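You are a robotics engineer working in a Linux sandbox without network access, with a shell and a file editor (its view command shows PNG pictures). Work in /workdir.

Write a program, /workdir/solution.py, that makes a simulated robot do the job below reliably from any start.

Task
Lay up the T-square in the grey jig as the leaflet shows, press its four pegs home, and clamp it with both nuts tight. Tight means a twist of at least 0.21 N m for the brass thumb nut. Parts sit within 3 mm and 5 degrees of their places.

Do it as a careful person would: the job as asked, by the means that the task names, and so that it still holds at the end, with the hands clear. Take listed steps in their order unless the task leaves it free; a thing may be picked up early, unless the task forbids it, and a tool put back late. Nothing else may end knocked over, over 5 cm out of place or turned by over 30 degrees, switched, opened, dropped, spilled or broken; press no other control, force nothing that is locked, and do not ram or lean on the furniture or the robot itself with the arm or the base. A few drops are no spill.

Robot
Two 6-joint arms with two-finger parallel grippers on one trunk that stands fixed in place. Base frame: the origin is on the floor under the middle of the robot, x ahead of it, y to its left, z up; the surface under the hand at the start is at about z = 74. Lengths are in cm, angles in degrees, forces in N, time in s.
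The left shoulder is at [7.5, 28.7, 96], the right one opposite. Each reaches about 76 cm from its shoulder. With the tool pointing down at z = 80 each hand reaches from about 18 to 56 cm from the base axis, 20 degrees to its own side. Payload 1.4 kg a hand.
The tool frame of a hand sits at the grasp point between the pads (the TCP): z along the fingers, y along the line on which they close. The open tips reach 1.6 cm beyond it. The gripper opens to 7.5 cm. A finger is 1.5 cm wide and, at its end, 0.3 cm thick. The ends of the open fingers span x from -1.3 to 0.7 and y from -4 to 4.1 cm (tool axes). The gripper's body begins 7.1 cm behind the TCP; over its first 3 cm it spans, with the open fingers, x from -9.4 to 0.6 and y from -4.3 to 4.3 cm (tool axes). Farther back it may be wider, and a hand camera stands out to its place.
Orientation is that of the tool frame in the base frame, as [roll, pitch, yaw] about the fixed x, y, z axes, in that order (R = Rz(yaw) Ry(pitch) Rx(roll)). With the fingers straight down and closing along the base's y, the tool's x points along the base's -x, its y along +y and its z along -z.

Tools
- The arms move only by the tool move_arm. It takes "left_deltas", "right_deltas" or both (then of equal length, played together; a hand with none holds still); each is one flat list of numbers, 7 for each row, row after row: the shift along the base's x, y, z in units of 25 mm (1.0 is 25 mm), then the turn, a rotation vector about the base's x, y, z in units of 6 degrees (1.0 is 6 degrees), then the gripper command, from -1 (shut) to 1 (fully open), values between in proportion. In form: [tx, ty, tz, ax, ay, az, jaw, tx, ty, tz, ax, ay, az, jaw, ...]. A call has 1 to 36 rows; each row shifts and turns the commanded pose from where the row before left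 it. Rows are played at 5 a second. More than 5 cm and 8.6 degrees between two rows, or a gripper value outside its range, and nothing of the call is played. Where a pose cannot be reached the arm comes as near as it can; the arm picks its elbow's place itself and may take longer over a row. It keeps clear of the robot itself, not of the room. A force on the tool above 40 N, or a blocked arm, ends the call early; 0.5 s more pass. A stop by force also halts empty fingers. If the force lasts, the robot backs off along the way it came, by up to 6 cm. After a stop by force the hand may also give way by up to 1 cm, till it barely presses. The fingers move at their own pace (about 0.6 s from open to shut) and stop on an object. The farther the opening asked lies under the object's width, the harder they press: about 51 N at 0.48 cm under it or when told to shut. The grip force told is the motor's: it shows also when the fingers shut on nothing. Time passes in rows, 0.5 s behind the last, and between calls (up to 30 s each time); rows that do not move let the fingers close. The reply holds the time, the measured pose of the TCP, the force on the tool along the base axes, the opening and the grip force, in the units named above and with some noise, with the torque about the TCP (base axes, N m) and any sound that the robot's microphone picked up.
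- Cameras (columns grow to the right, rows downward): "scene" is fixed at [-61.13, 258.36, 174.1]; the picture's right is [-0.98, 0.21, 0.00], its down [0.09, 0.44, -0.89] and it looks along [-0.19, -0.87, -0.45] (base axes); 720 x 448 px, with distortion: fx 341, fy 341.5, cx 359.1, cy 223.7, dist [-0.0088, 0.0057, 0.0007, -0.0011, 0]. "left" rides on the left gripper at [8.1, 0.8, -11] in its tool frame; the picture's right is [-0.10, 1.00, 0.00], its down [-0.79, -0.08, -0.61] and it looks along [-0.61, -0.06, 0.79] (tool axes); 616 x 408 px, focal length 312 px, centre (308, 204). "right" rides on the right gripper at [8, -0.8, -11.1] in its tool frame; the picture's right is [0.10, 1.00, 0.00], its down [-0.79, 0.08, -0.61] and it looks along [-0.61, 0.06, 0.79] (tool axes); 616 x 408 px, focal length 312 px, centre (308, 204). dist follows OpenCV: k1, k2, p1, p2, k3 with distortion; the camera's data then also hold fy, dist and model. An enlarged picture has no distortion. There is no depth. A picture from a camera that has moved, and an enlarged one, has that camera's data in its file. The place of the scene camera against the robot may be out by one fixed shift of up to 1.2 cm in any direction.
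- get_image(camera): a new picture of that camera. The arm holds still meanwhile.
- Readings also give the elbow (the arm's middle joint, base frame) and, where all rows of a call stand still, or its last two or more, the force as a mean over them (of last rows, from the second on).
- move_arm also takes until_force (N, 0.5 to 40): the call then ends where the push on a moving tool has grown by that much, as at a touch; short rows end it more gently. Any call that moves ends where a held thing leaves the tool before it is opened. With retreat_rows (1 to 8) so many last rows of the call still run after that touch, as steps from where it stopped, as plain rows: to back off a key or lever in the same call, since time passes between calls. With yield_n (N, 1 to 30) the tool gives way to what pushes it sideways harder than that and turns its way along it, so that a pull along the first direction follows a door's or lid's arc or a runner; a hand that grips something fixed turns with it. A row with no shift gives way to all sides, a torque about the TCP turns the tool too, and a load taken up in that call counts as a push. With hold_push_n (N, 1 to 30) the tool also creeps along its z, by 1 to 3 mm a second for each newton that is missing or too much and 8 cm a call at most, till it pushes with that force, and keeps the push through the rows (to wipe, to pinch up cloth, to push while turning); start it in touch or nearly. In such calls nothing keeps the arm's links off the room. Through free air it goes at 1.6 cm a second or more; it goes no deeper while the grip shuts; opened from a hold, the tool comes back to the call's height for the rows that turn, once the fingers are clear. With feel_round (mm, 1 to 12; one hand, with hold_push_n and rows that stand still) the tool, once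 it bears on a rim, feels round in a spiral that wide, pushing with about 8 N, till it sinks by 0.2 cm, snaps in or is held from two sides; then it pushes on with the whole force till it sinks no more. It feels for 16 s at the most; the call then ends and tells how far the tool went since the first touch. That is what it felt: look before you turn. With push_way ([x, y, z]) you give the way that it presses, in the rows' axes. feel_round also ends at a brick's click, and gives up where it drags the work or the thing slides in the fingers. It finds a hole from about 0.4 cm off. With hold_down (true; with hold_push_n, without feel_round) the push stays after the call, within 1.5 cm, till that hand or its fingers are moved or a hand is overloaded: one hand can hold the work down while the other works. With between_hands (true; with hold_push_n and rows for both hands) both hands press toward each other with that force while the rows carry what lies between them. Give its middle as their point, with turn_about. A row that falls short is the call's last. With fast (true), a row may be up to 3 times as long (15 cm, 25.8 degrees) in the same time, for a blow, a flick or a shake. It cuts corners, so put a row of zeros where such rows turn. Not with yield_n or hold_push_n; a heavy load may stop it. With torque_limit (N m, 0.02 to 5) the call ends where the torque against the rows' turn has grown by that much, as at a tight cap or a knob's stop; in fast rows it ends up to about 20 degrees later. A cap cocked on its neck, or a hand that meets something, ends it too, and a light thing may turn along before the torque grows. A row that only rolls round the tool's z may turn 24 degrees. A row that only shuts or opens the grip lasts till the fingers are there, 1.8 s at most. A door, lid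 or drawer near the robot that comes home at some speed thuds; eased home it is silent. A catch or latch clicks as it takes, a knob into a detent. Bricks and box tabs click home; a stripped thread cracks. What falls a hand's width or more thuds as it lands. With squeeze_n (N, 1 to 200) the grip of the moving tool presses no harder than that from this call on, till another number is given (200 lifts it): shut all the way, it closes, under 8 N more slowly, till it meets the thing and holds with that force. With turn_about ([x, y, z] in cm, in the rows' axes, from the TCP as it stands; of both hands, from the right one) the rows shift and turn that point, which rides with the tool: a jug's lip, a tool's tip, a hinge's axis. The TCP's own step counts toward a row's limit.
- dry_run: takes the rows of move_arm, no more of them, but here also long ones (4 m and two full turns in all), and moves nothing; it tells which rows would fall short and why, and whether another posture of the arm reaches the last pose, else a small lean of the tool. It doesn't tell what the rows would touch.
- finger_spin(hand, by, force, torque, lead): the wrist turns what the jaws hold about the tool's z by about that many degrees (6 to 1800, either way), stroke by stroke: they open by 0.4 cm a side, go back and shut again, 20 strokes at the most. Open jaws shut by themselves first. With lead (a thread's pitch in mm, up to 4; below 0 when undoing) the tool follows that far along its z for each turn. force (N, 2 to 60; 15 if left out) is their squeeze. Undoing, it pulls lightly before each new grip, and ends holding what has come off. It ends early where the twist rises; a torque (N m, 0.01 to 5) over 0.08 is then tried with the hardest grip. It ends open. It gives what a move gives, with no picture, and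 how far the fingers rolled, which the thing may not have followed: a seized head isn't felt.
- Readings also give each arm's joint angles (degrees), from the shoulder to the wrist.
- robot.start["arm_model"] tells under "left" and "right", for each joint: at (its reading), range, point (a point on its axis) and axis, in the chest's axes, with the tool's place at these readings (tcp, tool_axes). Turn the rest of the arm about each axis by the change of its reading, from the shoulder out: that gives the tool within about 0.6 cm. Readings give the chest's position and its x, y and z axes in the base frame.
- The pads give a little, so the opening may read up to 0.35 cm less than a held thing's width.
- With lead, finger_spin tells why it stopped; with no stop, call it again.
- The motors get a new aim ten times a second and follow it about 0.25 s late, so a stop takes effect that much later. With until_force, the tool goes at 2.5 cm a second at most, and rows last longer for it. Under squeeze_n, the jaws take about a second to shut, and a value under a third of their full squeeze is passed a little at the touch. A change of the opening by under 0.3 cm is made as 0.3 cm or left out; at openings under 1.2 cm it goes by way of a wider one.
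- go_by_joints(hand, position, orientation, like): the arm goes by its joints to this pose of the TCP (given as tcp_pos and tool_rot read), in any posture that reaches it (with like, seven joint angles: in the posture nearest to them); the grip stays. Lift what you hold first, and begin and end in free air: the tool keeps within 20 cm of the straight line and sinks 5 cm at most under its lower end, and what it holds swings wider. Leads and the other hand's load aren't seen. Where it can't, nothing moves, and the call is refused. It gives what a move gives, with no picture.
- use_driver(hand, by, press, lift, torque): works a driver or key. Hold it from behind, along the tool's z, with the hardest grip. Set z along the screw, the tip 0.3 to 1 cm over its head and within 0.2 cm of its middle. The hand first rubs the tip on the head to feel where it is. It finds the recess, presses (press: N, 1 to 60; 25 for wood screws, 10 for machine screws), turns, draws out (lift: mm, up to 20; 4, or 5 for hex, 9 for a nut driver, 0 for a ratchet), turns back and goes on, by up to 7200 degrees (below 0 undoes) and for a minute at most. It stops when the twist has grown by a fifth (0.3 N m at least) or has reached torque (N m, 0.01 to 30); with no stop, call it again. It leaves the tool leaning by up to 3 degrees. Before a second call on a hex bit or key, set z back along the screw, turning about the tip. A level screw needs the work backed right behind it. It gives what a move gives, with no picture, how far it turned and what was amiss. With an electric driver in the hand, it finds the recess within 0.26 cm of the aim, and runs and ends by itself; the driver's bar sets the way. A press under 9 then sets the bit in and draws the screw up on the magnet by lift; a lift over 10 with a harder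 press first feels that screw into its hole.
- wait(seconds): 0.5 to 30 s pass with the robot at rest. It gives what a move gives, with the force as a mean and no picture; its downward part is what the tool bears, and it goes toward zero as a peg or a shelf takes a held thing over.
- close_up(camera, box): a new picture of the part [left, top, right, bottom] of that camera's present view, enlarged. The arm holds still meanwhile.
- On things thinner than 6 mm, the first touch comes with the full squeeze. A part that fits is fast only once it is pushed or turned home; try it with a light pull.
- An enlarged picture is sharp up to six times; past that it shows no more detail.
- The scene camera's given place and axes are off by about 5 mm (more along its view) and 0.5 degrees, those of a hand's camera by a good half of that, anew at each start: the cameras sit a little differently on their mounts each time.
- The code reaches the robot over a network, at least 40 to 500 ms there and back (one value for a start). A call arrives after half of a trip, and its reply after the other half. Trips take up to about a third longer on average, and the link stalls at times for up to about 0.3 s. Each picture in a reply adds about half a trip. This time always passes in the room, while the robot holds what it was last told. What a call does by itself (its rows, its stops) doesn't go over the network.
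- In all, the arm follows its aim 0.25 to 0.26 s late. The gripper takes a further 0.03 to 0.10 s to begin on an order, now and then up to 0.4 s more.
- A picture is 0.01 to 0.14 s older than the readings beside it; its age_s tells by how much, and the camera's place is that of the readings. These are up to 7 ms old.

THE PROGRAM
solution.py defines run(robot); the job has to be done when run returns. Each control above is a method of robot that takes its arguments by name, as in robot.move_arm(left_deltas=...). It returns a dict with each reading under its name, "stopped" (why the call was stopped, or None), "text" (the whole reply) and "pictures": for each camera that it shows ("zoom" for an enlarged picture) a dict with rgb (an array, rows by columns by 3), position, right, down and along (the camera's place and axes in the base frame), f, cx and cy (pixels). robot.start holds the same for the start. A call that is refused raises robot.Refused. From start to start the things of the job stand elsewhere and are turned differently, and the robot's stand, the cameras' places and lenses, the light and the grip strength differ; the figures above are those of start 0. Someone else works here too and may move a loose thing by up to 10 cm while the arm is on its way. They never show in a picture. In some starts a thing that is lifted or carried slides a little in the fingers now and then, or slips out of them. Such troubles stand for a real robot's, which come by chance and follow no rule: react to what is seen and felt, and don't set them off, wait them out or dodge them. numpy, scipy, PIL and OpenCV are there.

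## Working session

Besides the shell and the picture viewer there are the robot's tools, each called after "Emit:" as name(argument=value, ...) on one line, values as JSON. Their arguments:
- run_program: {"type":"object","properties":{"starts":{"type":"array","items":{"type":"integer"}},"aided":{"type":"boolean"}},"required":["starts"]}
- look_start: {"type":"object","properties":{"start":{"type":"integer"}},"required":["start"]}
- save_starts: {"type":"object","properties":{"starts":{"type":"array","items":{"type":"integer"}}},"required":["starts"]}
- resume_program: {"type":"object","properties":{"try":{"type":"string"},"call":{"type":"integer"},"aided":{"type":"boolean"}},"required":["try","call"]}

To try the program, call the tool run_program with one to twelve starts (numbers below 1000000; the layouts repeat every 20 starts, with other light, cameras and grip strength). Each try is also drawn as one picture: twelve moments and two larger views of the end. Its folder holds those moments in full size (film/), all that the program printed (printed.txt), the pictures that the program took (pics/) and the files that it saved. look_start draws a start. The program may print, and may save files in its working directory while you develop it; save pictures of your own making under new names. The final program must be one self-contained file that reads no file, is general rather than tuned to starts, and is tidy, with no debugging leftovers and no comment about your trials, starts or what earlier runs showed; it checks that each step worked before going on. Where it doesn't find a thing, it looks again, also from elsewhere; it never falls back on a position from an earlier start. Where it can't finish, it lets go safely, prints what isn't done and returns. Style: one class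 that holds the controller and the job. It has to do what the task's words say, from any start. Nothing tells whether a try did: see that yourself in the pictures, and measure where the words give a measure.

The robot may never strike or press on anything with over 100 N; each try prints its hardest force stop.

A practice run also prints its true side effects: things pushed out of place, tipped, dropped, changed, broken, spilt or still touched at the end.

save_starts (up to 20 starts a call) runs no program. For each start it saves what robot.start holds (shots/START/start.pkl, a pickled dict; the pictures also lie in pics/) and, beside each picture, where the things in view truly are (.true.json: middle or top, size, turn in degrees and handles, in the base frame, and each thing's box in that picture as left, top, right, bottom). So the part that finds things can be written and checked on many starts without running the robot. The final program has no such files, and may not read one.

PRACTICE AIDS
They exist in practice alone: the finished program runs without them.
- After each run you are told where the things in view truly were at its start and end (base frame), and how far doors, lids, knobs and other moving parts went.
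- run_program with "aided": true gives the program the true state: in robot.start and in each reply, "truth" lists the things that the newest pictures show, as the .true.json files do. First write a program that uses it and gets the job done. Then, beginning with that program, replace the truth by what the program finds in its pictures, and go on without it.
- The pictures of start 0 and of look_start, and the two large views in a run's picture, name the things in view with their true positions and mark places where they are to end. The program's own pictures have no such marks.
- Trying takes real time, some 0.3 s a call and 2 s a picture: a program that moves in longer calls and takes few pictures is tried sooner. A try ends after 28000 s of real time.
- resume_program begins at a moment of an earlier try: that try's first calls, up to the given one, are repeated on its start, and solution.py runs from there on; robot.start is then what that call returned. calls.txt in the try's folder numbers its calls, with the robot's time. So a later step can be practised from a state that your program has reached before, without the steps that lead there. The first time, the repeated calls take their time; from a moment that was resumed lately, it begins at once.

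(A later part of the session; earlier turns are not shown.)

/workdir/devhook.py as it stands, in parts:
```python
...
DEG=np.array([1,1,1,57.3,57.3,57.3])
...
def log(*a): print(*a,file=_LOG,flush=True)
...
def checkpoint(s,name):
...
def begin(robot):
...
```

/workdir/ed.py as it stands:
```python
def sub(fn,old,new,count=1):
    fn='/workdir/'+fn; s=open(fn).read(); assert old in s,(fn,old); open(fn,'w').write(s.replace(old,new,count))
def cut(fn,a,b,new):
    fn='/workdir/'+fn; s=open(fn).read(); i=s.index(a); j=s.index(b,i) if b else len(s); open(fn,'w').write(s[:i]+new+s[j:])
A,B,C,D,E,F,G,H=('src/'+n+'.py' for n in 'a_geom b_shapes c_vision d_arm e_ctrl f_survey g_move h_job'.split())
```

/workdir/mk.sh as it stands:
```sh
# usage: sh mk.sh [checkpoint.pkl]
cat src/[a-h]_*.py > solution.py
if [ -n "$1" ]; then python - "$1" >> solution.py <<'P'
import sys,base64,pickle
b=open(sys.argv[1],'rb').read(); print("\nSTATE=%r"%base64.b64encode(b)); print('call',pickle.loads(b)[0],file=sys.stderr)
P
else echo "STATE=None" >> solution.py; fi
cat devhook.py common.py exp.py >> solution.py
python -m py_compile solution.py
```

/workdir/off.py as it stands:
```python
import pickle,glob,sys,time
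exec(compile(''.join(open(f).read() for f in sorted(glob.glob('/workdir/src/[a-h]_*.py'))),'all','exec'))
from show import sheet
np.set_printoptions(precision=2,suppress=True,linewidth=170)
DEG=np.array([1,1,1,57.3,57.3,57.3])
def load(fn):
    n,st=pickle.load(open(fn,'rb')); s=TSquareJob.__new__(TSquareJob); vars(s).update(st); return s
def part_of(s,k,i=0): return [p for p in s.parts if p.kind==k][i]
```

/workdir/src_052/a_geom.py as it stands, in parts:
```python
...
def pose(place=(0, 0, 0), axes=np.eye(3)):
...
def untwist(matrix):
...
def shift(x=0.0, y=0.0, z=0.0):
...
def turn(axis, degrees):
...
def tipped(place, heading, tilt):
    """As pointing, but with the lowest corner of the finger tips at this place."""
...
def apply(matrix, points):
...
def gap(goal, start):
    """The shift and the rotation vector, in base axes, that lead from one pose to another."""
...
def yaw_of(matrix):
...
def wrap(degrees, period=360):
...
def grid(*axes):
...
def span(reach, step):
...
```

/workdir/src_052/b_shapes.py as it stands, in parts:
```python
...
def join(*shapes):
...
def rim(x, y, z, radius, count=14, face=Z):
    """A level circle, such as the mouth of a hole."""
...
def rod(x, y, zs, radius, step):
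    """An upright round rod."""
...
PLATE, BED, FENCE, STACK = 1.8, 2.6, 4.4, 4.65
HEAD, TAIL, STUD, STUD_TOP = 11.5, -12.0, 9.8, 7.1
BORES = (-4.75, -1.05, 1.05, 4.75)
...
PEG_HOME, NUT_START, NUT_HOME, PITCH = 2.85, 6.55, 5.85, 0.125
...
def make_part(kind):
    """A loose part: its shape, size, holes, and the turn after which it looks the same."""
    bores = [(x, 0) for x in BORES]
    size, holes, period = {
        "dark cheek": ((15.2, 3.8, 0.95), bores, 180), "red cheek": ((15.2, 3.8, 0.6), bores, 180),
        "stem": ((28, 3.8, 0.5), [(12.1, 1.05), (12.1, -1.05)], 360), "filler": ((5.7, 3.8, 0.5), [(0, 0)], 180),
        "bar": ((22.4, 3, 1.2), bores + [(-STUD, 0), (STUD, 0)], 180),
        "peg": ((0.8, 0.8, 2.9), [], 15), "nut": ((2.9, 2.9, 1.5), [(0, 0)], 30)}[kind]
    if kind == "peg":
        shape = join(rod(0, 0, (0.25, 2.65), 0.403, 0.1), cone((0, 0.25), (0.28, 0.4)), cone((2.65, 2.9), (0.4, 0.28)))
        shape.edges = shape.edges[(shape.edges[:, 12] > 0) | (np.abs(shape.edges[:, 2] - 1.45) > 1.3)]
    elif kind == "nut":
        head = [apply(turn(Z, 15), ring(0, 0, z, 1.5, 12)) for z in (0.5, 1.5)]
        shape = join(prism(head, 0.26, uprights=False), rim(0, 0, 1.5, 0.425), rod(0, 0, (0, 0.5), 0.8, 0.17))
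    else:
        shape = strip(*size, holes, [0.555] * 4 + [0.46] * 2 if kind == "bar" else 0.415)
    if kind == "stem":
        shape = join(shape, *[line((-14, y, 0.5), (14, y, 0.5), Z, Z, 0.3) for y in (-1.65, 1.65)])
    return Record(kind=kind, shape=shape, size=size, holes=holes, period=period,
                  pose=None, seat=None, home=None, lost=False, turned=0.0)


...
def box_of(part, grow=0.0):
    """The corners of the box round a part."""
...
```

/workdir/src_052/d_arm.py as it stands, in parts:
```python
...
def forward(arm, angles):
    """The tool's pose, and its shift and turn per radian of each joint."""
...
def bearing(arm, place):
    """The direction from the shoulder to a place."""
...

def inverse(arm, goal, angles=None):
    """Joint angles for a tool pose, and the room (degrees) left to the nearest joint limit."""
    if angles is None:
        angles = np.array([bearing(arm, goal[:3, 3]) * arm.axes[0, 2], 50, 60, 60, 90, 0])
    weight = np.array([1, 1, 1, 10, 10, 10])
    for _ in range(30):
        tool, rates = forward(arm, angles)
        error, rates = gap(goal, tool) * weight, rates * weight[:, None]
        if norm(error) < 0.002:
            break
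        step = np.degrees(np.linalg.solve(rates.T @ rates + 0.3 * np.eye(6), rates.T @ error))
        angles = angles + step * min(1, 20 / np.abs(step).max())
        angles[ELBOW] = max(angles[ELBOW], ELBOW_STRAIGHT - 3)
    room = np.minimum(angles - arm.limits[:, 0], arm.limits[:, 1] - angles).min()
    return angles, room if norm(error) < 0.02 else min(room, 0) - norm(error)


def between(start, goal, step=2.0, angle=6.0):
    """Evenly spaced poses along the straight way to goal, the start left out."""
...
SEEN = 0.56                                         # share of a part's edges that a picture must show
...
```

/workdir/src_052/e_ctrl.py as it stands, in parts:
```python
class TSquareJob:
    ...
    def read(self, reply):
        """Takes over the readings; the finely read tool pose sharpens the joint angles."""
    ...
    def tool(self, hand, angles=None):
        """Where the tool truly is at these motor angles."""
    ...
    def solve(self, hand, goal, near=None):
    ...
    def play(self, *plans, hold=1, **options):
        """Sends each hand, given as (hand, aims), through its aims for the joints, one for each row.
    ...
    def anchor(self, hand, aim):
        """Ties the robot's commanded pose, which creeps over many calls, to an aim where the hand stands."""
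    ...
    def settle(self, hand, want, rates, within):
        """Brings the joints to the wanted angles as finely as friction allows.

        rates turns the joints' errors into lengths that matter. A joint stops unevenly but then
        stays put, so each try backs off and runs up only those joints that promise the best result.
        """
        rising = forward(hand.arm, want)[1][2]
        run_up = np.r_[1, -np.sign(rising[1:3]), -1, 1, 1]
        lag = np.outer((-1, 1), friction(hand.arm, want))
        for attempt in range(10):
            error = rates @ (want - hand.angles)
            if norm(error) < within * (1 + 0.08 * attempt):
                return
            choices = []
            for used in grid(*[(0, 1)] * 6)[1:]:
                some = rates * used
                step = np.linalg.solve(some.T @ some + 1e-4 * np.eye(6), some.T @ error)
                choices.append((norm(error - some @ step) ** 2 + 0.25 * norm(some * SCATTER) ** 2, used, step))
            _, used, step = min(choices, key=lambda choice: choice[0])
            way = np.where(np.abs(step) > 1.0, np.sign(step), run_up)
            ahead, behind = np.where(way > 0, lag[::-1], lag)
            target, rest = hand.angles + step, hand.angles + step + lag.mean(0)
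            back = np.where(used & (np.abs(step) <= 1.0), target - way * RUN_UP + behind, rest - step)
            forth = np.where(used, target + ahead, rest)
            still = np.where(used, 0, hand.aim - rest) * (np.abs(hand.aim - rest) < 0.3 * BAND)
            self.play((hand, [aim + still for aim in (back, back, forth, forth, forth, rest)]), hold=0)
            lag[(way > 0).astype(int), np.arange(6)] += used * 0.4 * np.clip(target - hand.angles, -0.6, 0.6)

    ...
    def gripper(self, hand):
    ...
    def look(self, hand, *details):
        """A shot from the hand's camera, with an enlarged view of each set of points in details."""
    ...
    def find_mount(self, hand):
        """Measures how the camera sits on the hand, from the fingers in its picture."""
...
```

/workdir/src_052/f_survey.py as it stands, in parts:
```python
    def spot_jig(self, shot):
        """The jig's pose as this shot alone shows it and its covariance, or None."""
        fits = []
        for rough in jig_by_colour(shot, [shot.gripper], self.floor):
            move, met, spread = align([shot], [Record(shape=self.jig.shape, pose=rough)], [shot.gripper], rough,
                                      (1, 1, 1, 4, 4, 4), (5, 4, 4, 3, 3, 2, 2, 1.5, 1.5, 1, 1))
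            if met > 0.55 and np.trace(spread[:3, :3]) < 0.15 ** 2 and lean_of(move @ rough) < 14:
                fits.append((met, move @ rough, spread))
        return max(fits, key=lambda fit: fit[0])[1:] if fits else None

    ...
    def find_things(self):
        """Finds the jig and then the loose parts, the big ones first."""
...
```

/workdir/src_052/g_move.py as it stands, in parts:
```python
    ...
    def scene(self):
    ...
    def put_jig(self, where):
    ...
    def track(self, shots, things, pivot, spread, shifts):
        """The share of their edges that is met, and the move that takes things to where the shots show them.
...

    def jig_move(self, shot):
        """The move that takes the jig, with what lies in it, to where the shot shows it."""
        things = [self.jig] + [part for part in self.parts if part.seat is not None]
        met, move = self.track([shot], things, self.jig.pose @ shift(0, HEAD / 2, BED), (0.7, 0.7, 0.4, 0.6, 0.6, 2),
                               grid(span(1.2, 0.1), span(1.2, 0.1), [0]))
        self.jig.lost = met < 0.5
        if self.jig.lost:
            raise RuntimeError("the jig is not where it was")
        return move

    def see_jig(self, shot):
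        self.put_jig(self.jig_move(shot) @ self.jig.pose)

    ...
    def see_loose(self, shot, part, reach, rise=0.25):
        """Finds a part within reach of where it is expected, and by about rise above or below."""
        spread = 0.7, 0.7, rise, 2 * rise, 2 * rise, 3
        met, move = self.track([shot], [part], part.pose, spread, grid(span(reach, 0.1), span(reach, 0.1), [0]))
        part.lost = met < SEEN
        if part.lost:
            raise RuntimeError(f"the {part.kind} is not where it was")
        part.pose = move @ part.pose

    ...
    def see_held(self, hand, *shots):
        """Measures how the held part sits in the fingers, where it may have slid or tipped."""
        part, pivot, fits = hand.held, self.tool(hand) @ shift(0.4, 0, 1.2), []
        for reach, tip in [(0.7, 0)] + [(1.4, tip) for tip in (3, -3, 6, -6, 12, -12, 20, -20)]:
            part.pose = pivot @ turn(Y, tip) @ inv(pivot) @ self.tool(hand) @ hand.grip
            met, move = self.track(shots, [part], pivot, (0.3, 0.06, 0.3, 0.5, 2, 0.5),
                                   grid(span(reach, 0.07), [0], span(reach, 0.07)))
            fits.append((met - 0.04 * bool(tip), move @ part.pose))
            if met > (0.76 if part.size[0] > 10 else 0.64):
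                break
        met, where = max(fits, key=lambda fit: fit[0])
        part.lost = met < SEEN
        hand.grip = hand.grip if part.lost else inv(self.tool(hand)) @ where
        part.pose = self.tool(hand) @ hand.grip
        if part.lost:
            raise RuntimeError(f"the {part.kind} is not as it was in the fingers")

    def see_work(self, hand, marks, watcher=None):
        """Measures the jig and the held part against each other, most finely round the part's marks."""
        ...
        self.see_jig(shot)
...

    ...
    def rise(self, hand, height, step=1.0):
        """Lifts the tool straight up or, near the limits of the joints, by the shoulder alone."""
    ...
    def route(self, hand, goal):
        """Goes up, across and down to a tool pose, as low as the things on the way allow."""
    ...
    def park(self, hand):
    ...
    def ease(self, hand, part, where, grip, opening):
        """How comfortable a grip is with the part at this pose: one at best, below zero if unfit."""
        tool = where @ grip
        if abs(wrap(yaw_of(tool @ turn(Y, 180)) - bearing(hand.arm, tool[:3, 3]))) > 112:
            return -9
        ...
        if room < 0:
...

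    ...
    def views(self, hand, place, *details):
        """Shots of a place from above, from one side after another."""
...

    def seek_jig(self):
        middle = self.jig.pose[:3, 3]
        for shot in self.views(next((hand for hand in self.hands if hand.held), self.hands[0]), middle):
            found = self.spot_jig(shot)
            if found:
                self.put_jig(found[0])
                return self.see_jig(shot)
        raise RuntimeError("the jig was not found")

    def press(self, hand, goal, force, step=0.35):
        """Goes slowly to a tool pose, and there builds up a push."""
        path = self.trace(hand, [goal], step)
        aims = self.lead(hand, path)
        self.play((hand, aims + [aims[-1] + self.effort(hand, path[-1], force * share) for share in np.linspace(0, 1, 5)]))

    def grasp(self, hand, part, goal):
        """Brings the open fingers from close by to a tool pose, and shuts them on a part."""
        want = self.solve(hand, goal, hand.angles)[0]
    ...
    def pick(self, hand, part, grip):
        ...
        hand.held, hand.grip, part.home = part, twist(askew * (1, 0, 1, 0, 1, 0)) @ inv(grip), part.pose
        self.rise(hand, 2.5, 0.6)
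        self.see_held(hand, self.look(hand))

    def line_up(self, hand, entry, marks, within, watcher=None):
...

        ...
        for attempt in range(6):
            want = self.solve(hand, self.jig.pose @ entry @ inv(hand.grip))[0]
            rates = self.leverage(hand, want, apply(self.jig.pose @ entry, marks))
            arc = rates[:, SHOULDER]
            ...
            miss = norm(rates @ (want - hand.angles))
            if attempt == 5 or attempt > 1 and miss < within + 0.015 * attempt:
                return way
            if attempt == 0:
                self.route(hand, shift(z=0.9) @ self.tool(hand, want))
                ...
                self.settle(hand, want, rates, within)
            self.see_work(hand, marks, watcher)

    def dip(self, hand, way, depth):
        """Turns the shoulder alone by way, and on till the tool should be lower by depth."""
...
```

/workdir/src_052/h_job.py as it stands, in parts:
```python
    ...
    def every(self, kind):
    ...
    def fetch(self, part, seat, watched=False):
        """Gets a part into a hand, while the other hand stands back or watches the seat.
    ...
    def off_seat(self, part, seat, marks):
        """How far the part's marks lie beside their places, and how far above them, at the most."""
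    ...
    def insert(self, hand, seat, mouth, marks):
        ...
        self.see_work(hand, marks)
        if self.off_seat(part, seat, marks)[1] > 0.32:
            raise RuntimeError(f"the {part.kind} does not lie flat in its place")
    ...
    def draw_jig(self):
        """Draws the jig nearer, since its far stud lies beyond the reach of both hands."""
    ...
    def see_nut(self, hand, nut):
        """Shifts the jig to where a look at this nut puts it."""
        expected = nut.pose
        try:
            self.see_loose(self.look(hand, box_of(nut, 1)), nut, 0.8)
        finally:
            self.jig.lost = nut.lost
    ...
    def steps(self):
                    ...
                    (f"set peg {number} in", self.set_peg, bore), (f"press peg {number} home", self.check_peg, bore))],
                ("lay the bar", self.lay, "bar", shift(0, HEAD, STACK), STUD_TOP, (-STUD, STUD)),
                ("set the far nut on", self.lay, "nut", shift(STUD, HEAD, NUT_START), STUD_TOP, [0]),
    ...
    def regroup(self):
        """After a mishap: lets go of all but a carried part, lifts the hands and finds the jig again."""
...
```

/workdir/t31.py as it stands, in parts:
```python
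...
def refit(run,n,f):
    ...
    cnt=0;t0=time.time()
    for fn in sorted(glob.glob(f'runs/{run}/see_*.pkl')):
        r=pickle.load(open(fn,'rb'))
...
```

View /workdir/v/a.png

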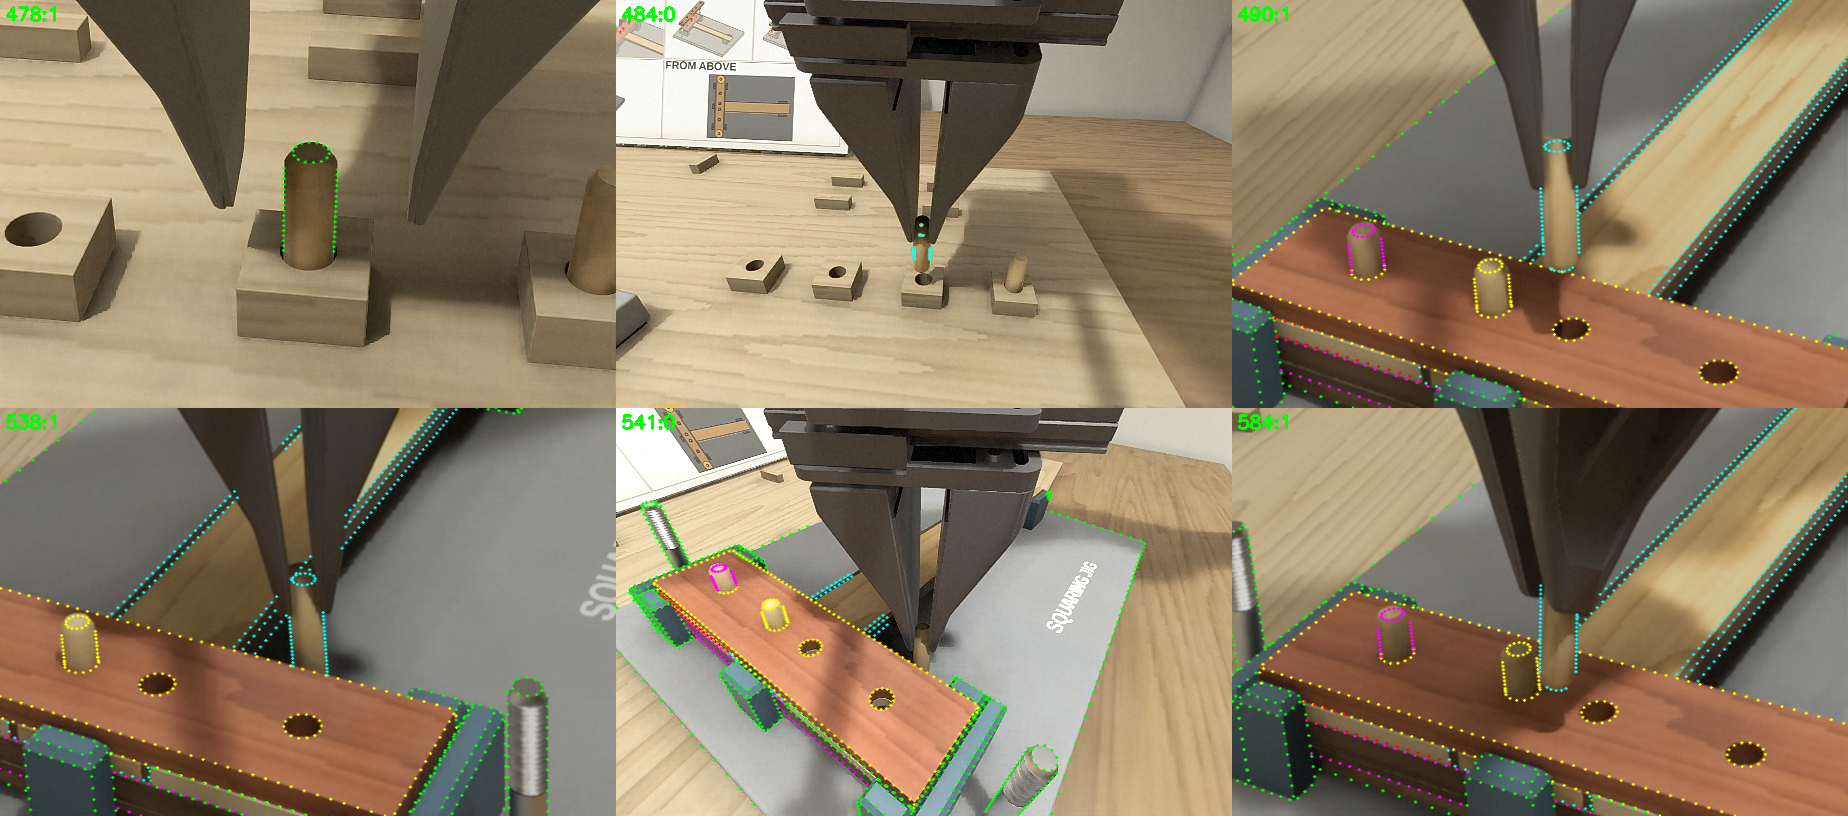

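```bash
cd /workdir; for s in 43 45; do grep -B4 -A9 "\[stop\].*left the tool" runs/052_start$s/log.txt | grep -v search| cut -c1-170; echo; done; grep -h "snd" runs/052_start*/log.txt | sed 's/.*\[snd\] [0-9]* //' | sort | uniq -c; grep -h "see .* \(peg\|nut\|filler\|bar\|stem\|dark cheek\|red cheek\) " runs/052_start*/log.txt | awk -F'[][]' '{n=split($4,a," "); if (a[5]>1.5||a[5]<-1.5) print}' | cut -c1-120 | head -50
```

```text
   see [264] l red cheek 0.91/3 [ 0.5   0.56 -0.05  0.06  0.01 -0.36]
   see [267] l red cheek 0.89/3 [-0.03 -0.01 -0.01  0.15 -0.07 -0.02]
   see [273] l red cheek 0.90/3 [-0.06 -0.02  0.    0.14  0.05  0.45]
  pick calls 260-273 16s
   [stop] 274 stopped in row 7 (left hand): the held thing left the tool; the commanded pose is now the measured one
!! MISHAP 275 RuntimeError('a move ended early: stopped in row 7 (left hand): the held thing left the tool; the commanded pose is now the measured one') ['lay', 'insert',
   lying 281 red cheek 0.66 [56.74 31.81 75.83] 179.6 [ 0.   -0.09]
  seek red cheek [56.98 28.76 84.32] -2.3 -> [56.74 31.81 75.83] 179.6 0.1
  grip red cheek 0.74 left [-3.    0.    0.04] 22 at [56.74 31.81 75.83] 0
   see [285] l red cheek 0.92/3 [-0.01  0.1  -0.08  0.07 -0.09  0.07]
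   see [288] l red cheek 0.89/3 [-0.01 -0.02  0.01  0.15 -0.11  0.02]
   see [292] l red cheek 0.91/3 [-0.04 -0.03  0.02 -0.09  0.11 -0.32]
--
   see [637] r nut 0.77/7 [ 0.15 -0.01  0.02 -0.06  0.    2.54]
   see [640] r nut 0.81/7 [-0.11 -0.2   0.04 -0.03 -0.17  4.63]
   see [644] r nut 0.72/7 [-0.1  -0.01  0.07 -0.01 -0.26  0.01]
  pick calls 633-644 12s
   [stop] 645 stopped in row 8 (right hand): the held thing left the tool; the commanded pose is now the measured one
!! MISHAP 646 RuntimeError('a move ended early: stopped in row 8 (right hand): the held thing left the tool; the commanded pose is now the measured one') ['lay', 'insert'
   lying 652 nut 0.71 [ 54.79 -23.75  76.09] 0.1 [ 0.01 -0.05]
  seek nut [ 57.24 -17.54  80.41] 12.4 -> [ 54.79 -23.75  76.09] 0.1 0.1
  grip nut 0.49 right [-0.3  0.   0.5] 34 at [ 54.79 -23.75  76.09] -60
   see [656] r nut 0.68/7 [-0.32 -0.15  0.66  0.04 -0.28 -0.83]
   see [659] r nut 0.77/7 [-0.11 -0.    0.05 -0.03  0.02 -4.27]
   see [663] r nut 0.73/7 [-0.09 -0.    0.04  0.08  0.36 -0.05]

   see [257] l red cheek 0.86/7 [ 0.31  0.6  -0.19  0.11  0.28 -0.8 ]
   see [260] l red cheek 0.78/7 [-0.   -0.03  0.01  0.23 -0.07  0.03]
   see [267] l red cheek 0.80/7 [-0.07 -0.03  0.04 -0.4   0.18 -0.78]
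  pick calls 253-267 18s
   [stop] 268 stopped in row 5 (left hand): the held thing left the tool; the commanded pose is now the measured one
!! MISHAP 269 RuntimeError('a move ended early: stopped in row 5 (left hand): the held thing left the tool; the commanded pose is now the measured one') ['lay', 'insert',
   lying 275 red cheek 0.51 [55.08 30.99 75.36] 162.4 [-0.12 -0.15]
  seek red cheek [56.33 30.83 84.4 ] -0.3 -> [55.08 30.99 75.36] 162.4 0.2
  grip red cheek 0.74 left [-3.    0.    0.04] 22 at [55.08 30.99 75.36] -18
   see [279] l red cheek 0.85/7 [-0.14  0.02  0.22  0.04  0.25  0.23]
   see [282] l red cheek 0.80/7 [-0.02 -0.03  0.01  0.12 -0.11  0.08]
   [stop] 286 stopped in row 7 (left hand): the held thing left the tool; the commanded pose is now the measured one
!! MISHAP 287 RuntimeError('a move ended early: stopped in row 7 (left hand): the held thing left the tool; the commanded pose is now the measured one') ['lay', 'fetch', 
   lying 293 red cheek 0.62 [54.57 31.06 75.46] 157.6 [-0.23 -0.08]
  seek red cheek [54.7  30.92 77.81] -17.6 -> [54.57 31.06 75.46] 157.6 0.2
  grip red cheek 0.74 left [-3.    0.    0.04] 22 at [54.57 31.06 75.46] -22
   see [297] l red cheek 0.86/7 [-0.16  0.04  0.11 -0.04  0.35  0.27]
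   see [300] l red cheek 0.79/7 [-0.01 -0.05  0.01  0.13 -0.09  0.05]
   see [304] l red cheek 0.79/7 [-0.06 -0.03  0.04 -0.1   0.15 -0.  ]

     43 ['heard: snap']
   see [126] r stem 0.76/7 [-0.04 -0.02 -0.09 -0.37 -2.82 -0.18]
   see [245] r filler 0.62/7 [-0.01 -0.01 -0.04  0.02 -2.66 -0.1 ]
   see [245] r filler 0.63/7 [-0.04 -0.   -0.    0.04  2.82 -0.11]
   see [245] r filler 0.61/7 [ 0.   -0.01 -0.06 -0.   -5.31 -0.08]
   see [245] r filler 0.62/7 [-0.07 -0.    0.02  0.04  5.44 -0.1 ]
   see [245] r filler 0.36/7 [ 0.23 -0.01 -0.   -0.05 -5.19  0.06]
   see [245] r filler 0.44/7 [-0.37 -0.01 -0.71 -0.02 -6.51 -0.01]
   see [245] r filler 0.49/7 [-0.14  0.01 -0.68 -0.01 -3.41 -0.01]
   see [380, 378] l peg 0.80/7 [ 0.29 -0.02 -0.49  0.02 -2.02 -0.01]
   see [720] r nut 0.64/7 [ 0.02  0.03 -0.07  0.01 -2.21 -0.05]
   see [720] r nut 0.63/7 [-0.    0.03 -0.04  0.06  2.89 -0.04]
   see [720] r nut 0.62/7 [ 0.04  0.03 -0.1   0.02 -4.72 -0.06]
   see [720] r nut 0.61/7 [-0.02  0.03 -0.01  0.06  5.33 -0.02]
   see [720] r nut 0.57/7 [ 0.12  0.02 -0.21 -0.04 -9.24 -0.01]
   see [720] r nut 0.55/7 [-0.07  0.03  0.05  0.02  9.45  0.  ]
   see [720] r nut 0.37/7 [ 0.32  0.01 -0.5  -0.19 -8.01  0.05]
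   see [664] r nut 0.77/7 [ 0.03  0.02 -0.09  0.1  -1.61 -0.4 ]
   see [126] r stem 0.76/7 [ 0.02 -0.02 -0.12  0.23 -2.97  0.46]
   see [126] r stem 0.75/7 [-0.01 -0.01 -0.06  0.2   2.87  0.49]
   see [126] r stem 0.71/7 [-1.05 -0.05  0.39  0.47 -5.1   0.2 ]
   see [126] r stem 0.67/7 [ 0.87  0.   -0.48  0.21  5.23  0.53]
   see [126] r stem 0.54/7 [-0.99 -0.09  0.03  0.16 -9.02  0.03]
   see [126] r stem 0.67/7 [ 0.79 -0.   -0.41  0.13 11.15  0.55]
   see [126] r stem 0.30/7 [-0.19 -0.08 -0.13  0.57 -3.46  0.26]
   see [178] r filler 0.64/7 [-0.02 -0.01 -0.03  0.05 -2.72 -0.03]
   see [629] r nut 0.59/7 [-0.1  -0.01  0.04  0.   -2.57  0.01]
   see [629] r nut 0.62/7 [-0.17 -0.01  0.16  0.    1.97  0.  ]
   see [629] r nut 0.53/7 [-0.06 -0.01 -0.02 -0.   -4.55  0.01]
   see [629] r nut 0.56/7 [-0.19 -0.    0.19 -0.    4.15  0.  ]
   see [63] l dark cheek 0.84/7 [-0.01  0.01 -0.04 -0.26  3.55 -0.84]
   see [610] l bar 0.73/7 [-0.02 -0.02 -0.08  0.13 -2.85  0.53]
   see [610] l bar 0.72/7 [-0.03 -0.02 -0.07  0.08  3.09  0.53]
   see [610] l bar 0.73/7 [-0.02 -0.02 -0.09  0.15 -5.81  0.52]
   see [610] l bar 0.73/7 [-0.03 -0.02 -0.06  0.05  6.04  0.53]
   see [610] l bar 0.38/7 [ 0.18 -0.01  0.16 -0.1  -2.1  -0.14]
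   see [610] l bar 0.28/7 [-0.4   0.02 -0.48 -0.07  2.15  0.55]
   see [547, 545] l peg 0.84/7 [ 0.02  0.01 -0.1  -0.11 -1.54  0.01]
   see [316] l red cheek 0.72/7 [ 0.04 -0.02 -0.01  0.06 -1.51  0.5 ]
   see [316] l red cheek 0.72/7 [ 0.05 -0.02 -0.03  0.08 -4.39  0.5 ]
   see [316] l red cheek 0.64/7 [-0.07 -0.03  0.11 -0.04  4.05  0.27]
   see [316] l red cheek 0.58/7 [ 0.08 -0.02 -0.04  0.14 -9.18  0.53]
   see [316] l red cheek 0.63/7 [-0.1  -0.03  0.19 -0.05  9.68  0.26]
   see [316] l red cheek 0.34/7 [ 0.25  0.    0.23 -0.39 -1.87 -0.7 ]
   see [321] l red cheek 0.65/7 [ 0.06  0.02 -0.13  0.23 -2.26 -0.  ]
   see [321] l red cheek 0.65/7 [ 0.07  0.03 -0.16  0.23 -5.15  0.03]
   see [321] l red cheek 0.71/7 [-0.04  0.01 -0.   -0.27  4.37 -0.16]
   see [321] l red cheek 0.43/7 [ 0.07 -0.    0.01  0.17 -8.3   0.79]
   see [321] l red cheek 0.73/7 [-0.04  0.01 -0.   -0.25 10.38 -0.17]
   see [321] l red cheek 0.34/7 [  0.12  -0.04   0.18   0.96 -12.39   1.38]
   see [329] l red cheek 0.67/7 [ 0.02  0.   -0.05 -0.18  2.97 -0.06]
```

```bash
cd /workdir; python - <<'P'
from ed import *
# held parts: a tip has to earn its place
sub(G,"fits.append((met - 0.04 * bool(tip), move @ part.pose))\n            if met > (0.76 if part.size[0] > 10 else 0.64):",
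      "fits.append((met - 0.006 * abs(tip), met, move @ part.pose))\n            if met > (0.76 if part.size[0] > 10 else 0.6):")
sub(G,"met, where = max(fits, key=lambda fit: fit[0])\n        part.lost = met < SEEN","_, met, where = max(fits, key=lambda fit: fit[0])\n        part.lost = met < SEEN")
sub(G,"        self.rise(hand, 2.5, 0.6)\n        self.see_held(hand, self.look(hand))","        self.rise(hand, 2.5, 0.6)\n        self.check_load(hand)")
sub(G,"    def see_work(",'''    def check_load(self, hand):
        self.see_held(hand, self.look(hand, apply(self.tool(hand), grid((-3, 3), (-3, 3), (0, 3)))))

    def see_work(''')
sub(H,"                self.see_held(hand, self.look(hand))","                self.check_load(hand)")
# loose parts: search in height, too
sub(G,"grid(span(reach, 0.1), span(reach, 0.1), [0]))\n        part.lost","\n                               grid(span(reach, 0.1), span(reach, 0.1), span(2 * rise, 0.125)))\n        part.lost")
sub(G,"spread, \n","spread,\n")
sub(B,"rim(0, 0, 1.5, 0.425), rod(0, 0, (0, 0.5), 0.8, 0.17))","rim(0, 0, 1.5, 0.425),\n                     rod(0, 0, (0, 0.5), 0.8, 0.17), rod(0, 0, (0.5, 1.5), 1.475, 0.2))")
P
grep -n "def see_loose" -A10 src/g_move.py; cat re_.py; cat > t33.py <<'P'
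from t31 import *
# nut fits with the new shape and 3D shifts
for run in sorted(glob.glob('runs/052_start*')):
    run=run[5:]; out=[]
    for fn in sorted(glob.glob(f'runs/{run}/see_*.pkl')):
        r=pickle.load(open(fn,'rb'))
        for f in r['fits'][:2]:
            if f['scene'][f['things'][0]][0]!='nut' or f['spread'][0]!=0.7: continue
            reach=float(f['shifts'].max()); f['shifts']=grid(span(reach,.1),span(reach,.1),span(2*f['spread'][2],.125))
            met,mv=refit(run,0,f)
            a,b=(untwist(inv(f['pivot'])@m@f['pivot'])*DEG for m in (f['move'],mv))
            out.append(f"{f['met']:.2f}>{met:.2f}"+(f"({f['shots'][0]} {norm(a[:3]-b[:3]):.2f})" if norm(a[:3]-b[:3])>.12 else ''))
    print(run,' '.join(out),flush=True)
P
python t33.py
```

```text
62:    def see_loose(self, shot, part, reach, rise=0.25):
63-        """Finds a part within reach of where it is expected, and by about rise above or below."""
64-        spread = 0.7, 0.7, rise, 2 * rise, 2 * rise, 3
65-        met, move = self.track([shot], [part], part.pose, spread,
66-                               grid(span(reach, 0.1), span(reach, 0.1), span(2 * rise, 0.125)))
67-        part.lost = met < SEEN
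68-        if part.lost:
69-            raise RuntimeError(f"the {part.kind} is not where it was")
70-        part.pose = move @ part.pose
71-
72-    def see_height(self, shot, part):
# rebuild shots from a run's pics
from vs import *
import json,os
def pic(run,name):
    p=json.load(open(f'runs/{run}/pics/{name}.json')); p['rgb']=cv2.imread(f'runs/{run}/pics/{name}.png')[:,:,::-1]
    if 'f' not in p: p['f']=p.get('focal_px',p.get('focal'))
    return p
def mk(run,s,name,width=0.0):
    side=name.split('_')[1]; hand=s.hands[side=='right']
    st=pickle.load(open(f'runs/{run}/ck_00.pkl','rb'))[1]; h0=st['hands'][side=='right']
    nominal=inv(h0.reading)@camera_of(pic(run,'000_'+side))
    p=pic(run,name); reading=camera_of(p)@inv(nominal)
    ang=inverse(hand.arm,reading)[0]; tool=s.tool(hand,ang)
    v=make_view(p); v.rgb=np.ascontiguousarray(p['rgb'])
    return Record(camera=tool@hand.mount,views=[v],hand=hand,angles=ang,gripper=Record(shape=gripper_shape(width),pose=tool,blur=.2))
def names(run,lo,hi,side=''):
    return [os.path.basename(f)[:-4] for f in sorted(glob.glob(f'runs/{run}/pics/*.png'),key=lambda f:int(os.path.basename(f).split('_')[0])) if lo<=int(os.path.basename(f).split('_')[0])<=hi and ('left' in f or 'right' in f) and side in f]
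052_start40 0.70>0.72 0.73>0.71 0.71>0.70 0.68>0.72 0.64>0.66 0.73>0.72 0.72>0.73(746 0.13) 0.85>0.86 0.84>0.77 0.89>0.89 0.76>0.76 0.78>0.76 0.75>0.76 0.88>0.87 0.87>0.84 0.72>0.72
052_start41 0.86>0.83 0.85>0.84 0.79>0.77 0.70>0.73 0.75>0.68 0.80>0.80 0.80>0.77 0.77>0.65 0.45>0.40
052_start42 0.77>0.75 0.78>0.77 0.71>0.66 0.76>0.73 0.81>0.79 0.82>0.81 0.28>0.81(698 1.08) 0.84>0.82 0.85>0.81 0.86>0.82 0.86>0.82 0.85>0.81 0.86>0.83 0.86>0.84 0.85>0.84 0.86>0.86 0.82>0.76
052_start43 0.77>0.72 0.81>0.78 0.68>0.69 0.77>0.72 0.79>0.79 0.73>0.73 0.81>0.73 0.80>0.78 0.86>0.83 0.85>0.80 0.87>0.82 0.33>0.37 0.87>0.85 0.85>0.80 0.88>0.87 0.88>0.86 0.88>0.87 0.87>0.87 0.84>0.79
052_start44 0.79>0.73 0.83>0.79 0.76>0.74 0.78>0.71 0.18>0.18(615 0.32) 0.86>0.84 0.85>0.82 0.79>0.76 0.81>0.76 0.84>0.77 0.84>0.79 0.85>0.80 0.84>0.80 0.83>0.80 0.84>0.81 0.84>0.81 0.77>0.75 0.84>0.82
052_start45 0.75>0.75 0.79>0.76 0.81>0.78 0.74>0.75 0.85>0.77 0.85>0.86 0.78>0.77 0.80>0.81 0.79>0.77 0.84>0.83 0.81>0.78 0.83>0.80 0.84>0.80 0.80>0.77 0.83>0.84 0.82>0.77
052_start46 0.81>0.79 0.86>0.81 0.79>0.78 0.80>0.73 0.86>0.81 0.76>0.75 0.87>0.87 0.87>0.80 0.88>0.83 0.88>0.83 0.87>0.85 0.89>0.86 0.88>0.85 0.89>0.89 0.89>0.89 0.71>0.73
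052_start47 0.81>0.80 0.85>0.82 0.80>0.77 0.80>0.73 0.87>0.83 0.81>0.80 0.86>0.79 0.79>0.79 0.85>0.82 0.84>0.82 0.88>0.85 0.88>0.85 0.88>0.86 0.88>0.88 0.89>0.89 0.86>0.84
052_start48 0.79>0.74 0.84>0.80 0.82>0.81 0.75>0.73 0.84>0.77 0.85>0.84 0.77>0.75 0.79>0.79 0.80>0.80 0.82>0.83 0.80>0.75 0.81>0.78 0.80>0.78 0.79>0.77 0.73>0.73 0.82>0.78
052_start49 
052_start50 0.75>0.73 0.83>0.79 0.79>0.77 0.70>0.72 0.74>0.70 0.85>0.84 0.80>0.76 0.80>0.78 0.82>0.79 0.83>0.83 0.85>0.84 0.81>0.80 0.80>0.77 0.82>0.78 0.83>0.78 0.83>0.82 0.74>0.71
052_start51 0.73>0.74 0.77>0.75 0.74>0.73 0.68>0.71 0.66>0.65 0.81>0.74 0.79>0.77 0.87>0.87 0.89>0.89 0.89>0.89 0.83>0.79 0.86>0.82 0.87>0.84 0.86>0.79 0.87>0.85 0.70>0.72
```

```bash
cd /workdir; python - <<'P'
from ed import *
sub(B,"rim(0, 0, 1.5, 0.425),\n                     rod(0, 0, (0, 0.5), 0.8, 0.17), rod(0, 0, (0.5, 1.5), 1.475, 0.2))","rim(0, 0, 1.5, 0.425), rod(0, 0, (0, 0.5), 0.8, 0.17))")
sub(H,'''        expected = nut.pose
        try:
            self.see_loose(self.look(hand, box_of(nut, 1)), nut, 0.8)''','''        expected = nut.pose
        self.play((hand, []), hold=3)
        try:
            self.see_loose(self.look(hand, box_of(nut, 1)), nut, 1.0)''')
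# the jig with what lies in it
cut(G,"    def jig_move(","    def see_jig(",'''    def fit_jig(self, shot):
        """As track, for the jig with what lies in it."""
        things = [self.jig] + [part for part in self.parts if part.seat is not None]
        return self.track([shot], things, self.jig.pose @ shift(0, HEAD / 2, BED), (0.7, 0.7, 0.4, 0.6, 0.6, 2),
                          grid(span(1.2, 0.1), span(1.2, 0.1), [0]))

    def jig_move(self, shot):
        """The move that takes the jig to where the shot shows it."""
        met, move = self.fit_jig(shot)
        self.jig.lost = met < 0.5
        if self.jig.lost:
            raise RuntimeError("the jig is not where it was")
        return move

''')
cut(G,"    def seek_jig(","    def press(",'''    def seek_jig(self):
        """Looks for the jig where it should be, and wherever its colours show."""
        expected = self.jig.pose
        for shot in self.views(next((hand for hand in self.hands if hand.held), self.hands[0]), expected[:3, 3]):
            fits = []
            for rough in [expected] + [found[0] for found in [self.spot_jig(shot, 0.4)] if found]:
                self.put_jig(rough)
                met, move = self.fit_jig(shot)
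                fits.append((met, move @ rough))
            met, where = max(fits, key=lambda fit: fit[0])
            self.jig.lost = met < 0.6
            self.put_jig(expected if self.jig.lost else where)
            if not self.jig.lost:
                return
        raise RuntimeError("the jig was not found")

''')
sub(F if "def spot_jig" in open(F).read() else E,"def spot_jig(self, shot):","def spot_jig(self, shot, enough=0.55):")
sub(F,"if met > 0.55 and np.trace","if met > enough and np.trace")
# line_up must not dip from a wrong place
sub(G,'''            want = self.solve(hand, self.jig.pose @ entry @ inv(hand.grip))[0]
            rates =''','''            want, room = self.solve(hand, self.jig.pose @ entry @ inv(hand.grip))
            if room < 1:
                break
            rates =''')
sub(G,"            if attempt == 5 or attempt > 1 and miss < within + 0.015 * attempt:\n                return way\n","            if attempt > 1 and miss < (within + 0.015 * attempt if attempt < 5 else 0.2):\n                return way\n")
sub(G,"            self.see_work(hand, marks, watcher)\n","            self.see_work(hand, marks, watcher)\n        raise RuntimeError(f\"the {hand.held.kind} does not come into line over its place\")\n")
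sub(E,'''            if norm(error) < within * (1 + 0.08 * attempt):
                return
''','''            if norm(error) < within * (1 + 0.08 * attempt):
                return
            if attempt and norm(error) > 2:
                raise RuntimeError(f"the {hand.side} arm does not follow")
''')
# deep grips
sub(H,'''        if self.off_seat(part, seat, marks)[1] > 0.32:''','''        tips_below = np.clip(-apply(inv(hand.grip), (0.66, 0, 1.6))[2], 0, 0.35)
        if self.off_seat(part, seat, marks)[1] > 0.36 + tips_below:''')
sub(H,'''shift(0, HEAD, STACK), STUD_TOP, (-STUD, STUD))''','''shift(0, HEAD, STACK), STUD_TOP + 0.15, (-STUD, STUD))''')
P
grep -n "def best_turn" -A6 src/g_move.py; grep -h "IN peg" runs/052_start*/log.txt | awk '{print $NF}' | sort -n | uniq -c | tr '\n' ' '; grep -h "grip peg" runs/052_start40/log.txt
```

```text
206:    def best_turn(self, hand, part, where, grip, gape):
207-        """The ease of a grip, and the part's pose, for the best of the turns at which it looks the same."""
208-        turns = [where @ turn(Z, yaw) for yaw in np.arange(0, 360, part.period)]
209-        return max(((self.ease(hand, part, one, grip, part.size[1] + gape), one) for one in turns), key=lambda one: one[0])
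210-
211-    def choose_grip(self, part, seat):
212-        """The merit, hand, grip and turned pose of the part that serve best where it lies and at its seat."""
      1 -45.0       3 -0.0       6 0.0      10 15.0       8 30.0       6 45.0       3 60.0       5 75.0       2 90.0   grip peg 0.88 right [-0.25  0.    2.  ] 38 at [ 57.4 -27.8  74.9] 0
  grip peg 0.91 right [-0.25  0.    2.  ] 26 at [ 57.2 -32.2  74.9] 0
  grip peg 0.93 right [-0.25  0.    2.  ] 22 at [ 57.2 -36.6  74.9] 0
  grip peg 0.78 left [-0.25  0.    2.  ] 18 at [46.48  5.02 78.46] -40
  grip peg 0.96 right [-0.25  0.    2.  ] 18 at [ 57.4 -41.2  74.9] 0
```

```bash
cd /workdir; python - <<'P'
from ed import *
sub(G,'''        if abs(wrap(yaw_of(tool @ turn(Y, 180)) - bearing(hand.arm, tool[:3, 3]))) > 112:''','''        if roll_of(hand.arm, tool) > 112:''')
sub(G,'''        return max(((self.ease(hand, part, one, grip, part.size[1] + gape), one) for one in turns), key=lambda one: one[0])''',
'''        eases = [(self.ease(hand, part, one, grip, part.size[1] + gape), one) for one in turns]
        return max(eases, key=lambda one: one[0] - 0.002 * roll_of(hand.arm, one[1] @ grip))''')
sub(D,'''def inverse(arm, goal''','''def roll_of(arm, tool):
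    """How far the tool's heading is turned from the direction in which the arm points."""
    return abs(wrap(yaw_of(tool @ turn(Y, 180)) - bearing(arm, tool[:3, 3])))


def inverse(arm, goal''')
P
cat > t34.py <<'P'
from off import *
s=load('runs/052_start46/ck_08.pkl'); R=s.hands[1]
for place in ((55,-25),(50,-20),(44,-28),(40,-28),(57,-38),(48,-10)):
    print(place,round(bearing(R.arm,np.r_[place,0])))
    for tilt in (42,-48):
        out=[]
        for h in range(-120,121,15):
            tool=tipped((*place,75.0 if tilt>0 else 77.5),bearing(R.arm,np.r_[place,0])+h,tilt); a,room=s.solve(R,tool); out.append(f'{room:4.0f}/{a[2]:<3.0f}')
        print('  ',tilt,' '.join(out))
print(s.jig.pose[:3,3],[ (p.kind,p.pose[:3,3]) for p in s.parts if p.seat is None])
P
python t34.py
cat > exp.py <<'P'
def run(robot):
    s=begin(robot)
    for h in s.hands: s.find_mount(h)
    s.find_things(); s.draw_jig()
    rnd=np.random.default_rng(int(time.time()*1000)%100000)
    checkpoint(s,'02')
    for i in range(4):
        seat=shift(BORES[3-i],HEAD,PEG_HOME+.3)
        peg=[p for p in s.every('peg')][0]; peg=min(s.every('peg'),key=lambda p:norm((p.pose-s.jig.pose@seat)[:3,3]))
        try: hand,seat=s.fetch(peg,seat)
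        except Exception as e: log('fetch failed',repr(e)); s.regroup(); s.parts=[p for p in s.parts if p is not peg]; continue
        goal=shift(z=3.4)@s.jig.pose@seat@inv(hand.grip)
        pl=s.play; frac=rnd.uniform(.05,.7)
        class Drop(Exception): pass
        def play(plan,**k):
            h,aims=plan; n=max(2,int(len(aims)*frac)); rows=[]
            for j,aim in enumerate(aims[:n+2]):
                h.aim=aim
                for g in between(h.sent,forward(h.arm,aim)[0],4.8,8.4):
                    way,h.sent=gap(g,h.sent),g; rows+=[*way[:3]/2.5,*np.degrees(way[3:])/6,-1 if j<n-1 else -.4]
            h.jaw=-.4; s.read(s.robot.move_arm(**{h.side+'_deltas':rows})); raise Drop
        s.play=play
        try: s.route(hand,goal)
        except Drop: pass
        del s.play
        hand.held=None; peg.lost=True; exp=peg.pose; s.anchor(hand,hand.angles); s.rise(hand,3.5); hand.jaw=1.0
        shots=[]; truths=[]
        for shot in s.views(hand,np.r_[exp[:2,3],s.floor]):
            shots.append(dict(camera=shot.camera,tool=shot.gripper.pose,width=hand.width,views=[(cv2.imencode('.jpg',v.rgb,[1,97])[1],v.focal,v.centre) for v in shot.views]))
            truths.append(s.robot.get_image(camera='scene').get('truth'))
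        pickle.dump(dict(shots=shots,truth=truths,expected=exp,scene=[(t.kind,t.pose) for t in s.scene() if t is not peg],floor=s.floor,n=s.robot.n),open(f'drop_{i}.pkl','wb'))
        log('DROP',i,round(frac,2),exp[:3,3],[t for t in truths[-1] if 'peg' in str(t)] if truths[-1] else None)
        s.parts=[p for p in s.parts if p is not peg]
    for h in s.hands: s.park(h)
P
sh mk.sh
```

```text
(55, -25) 6
   42  -66/14   -16/14    14/48    34/70    49/86    55/97    64/105   65/109   63/111   65/109   65/105   56/97    49/86    35/70    15/48   -17/14   -68/14 
   -48   12/91    35/64    -9/14  -135/14  -256/141 -284/129 -296/122 -296/124 -296/125 -296/124 -296/122 -284/129 -256/141 -133/14    -8/14    35/64    13/91 
(50, -20) 13
   42  -20/21    -5/52    13/71    33/86    48/100   55/110   57/117   53/121   51/122   53/121   57/117   55/110   49/100   34/86    14/70    -4/52   -19/21 
   -48   15/103   38/80    13/50   -30/14  -214/154 -278/136 -292/129 -292/131 -292/132 -292/131 -292/129 -278/136 -214/154  -30/14    13/50    38/80    16/103
(44, -28) 3
   42  -21/73    -6/84    11/96    30/108   48/120   45/129   38/135   35/139   33/141   35/139   39/135   45/129   48/119   31/108   11/96    -6/84   -20/73 
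   -48   22/120   41/101   26/81     6/58   -21/18  -215/164 -268/151 -282/143 -283/143 -282/143 -268/151 -214/164  -20/19     6/58    27/81    40/101   23/120
(40, -28) 3
   42  -22/88    -8/98     9/108   28/119   44/129   35/138   29/145   25/149   24/150   25/149   29/145   35/138   44/129   29/119    9/108   -7/98   -21/88 
   -48   27/128   42/111   31/93    14/75    -1/57   -17/33  -185/170 -261/158 -275/152 -261/158 -184/170  -16/33    -1/57    14/76    32/93    41/111   28/128
(57, -38) -9
   42 -147/74   -29/14     5/23    35/59    49/77    55/89    65/97    72/102   70/104   72/102   65/97    56/89    49/77    35/59     4/22   -29/14  -148/74 
   -48   11/83    30/52   -17/14  -145/74  -260/137 -287/125 -298/118 -298/120 -298/121 -298/120 -299/118 -287/125 -260/137 -145/74   -16/14    30/52    11/84 
(48, -10) 25
   42  -27/14    -4/42    14/64    33/81    48/95    55/106   61/113   57/117   55/119   57/117   61/113   56/106   49/95    34/81    14/64    -4/41   -27/14 
   -48   14/99    37/75     8/40   -42/14  -234/150 -280/134 -293/127 -293/129 -293/129 -293/129 -293/127 -280/134 -234/150  -42/14     8/40    37/75    15/99 
[44.38 -7.85 74.98] [('bar', array([56.4 , 14.85, 75.8 ])), ('nut', array([ 47.1, -30.3,  74.9])), ('nut', array([ 46.95, -38.4 ,  74.9 ])), ('peg', array([ 55.6, -33.8,  74.9])), ('peg', array([ 55.4, -38. ,  74.9])), ('peg', array([ 55.6, -29.2,  74.9])), ('peg', array([ 55.4, -42.4,  74.9]))]
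```

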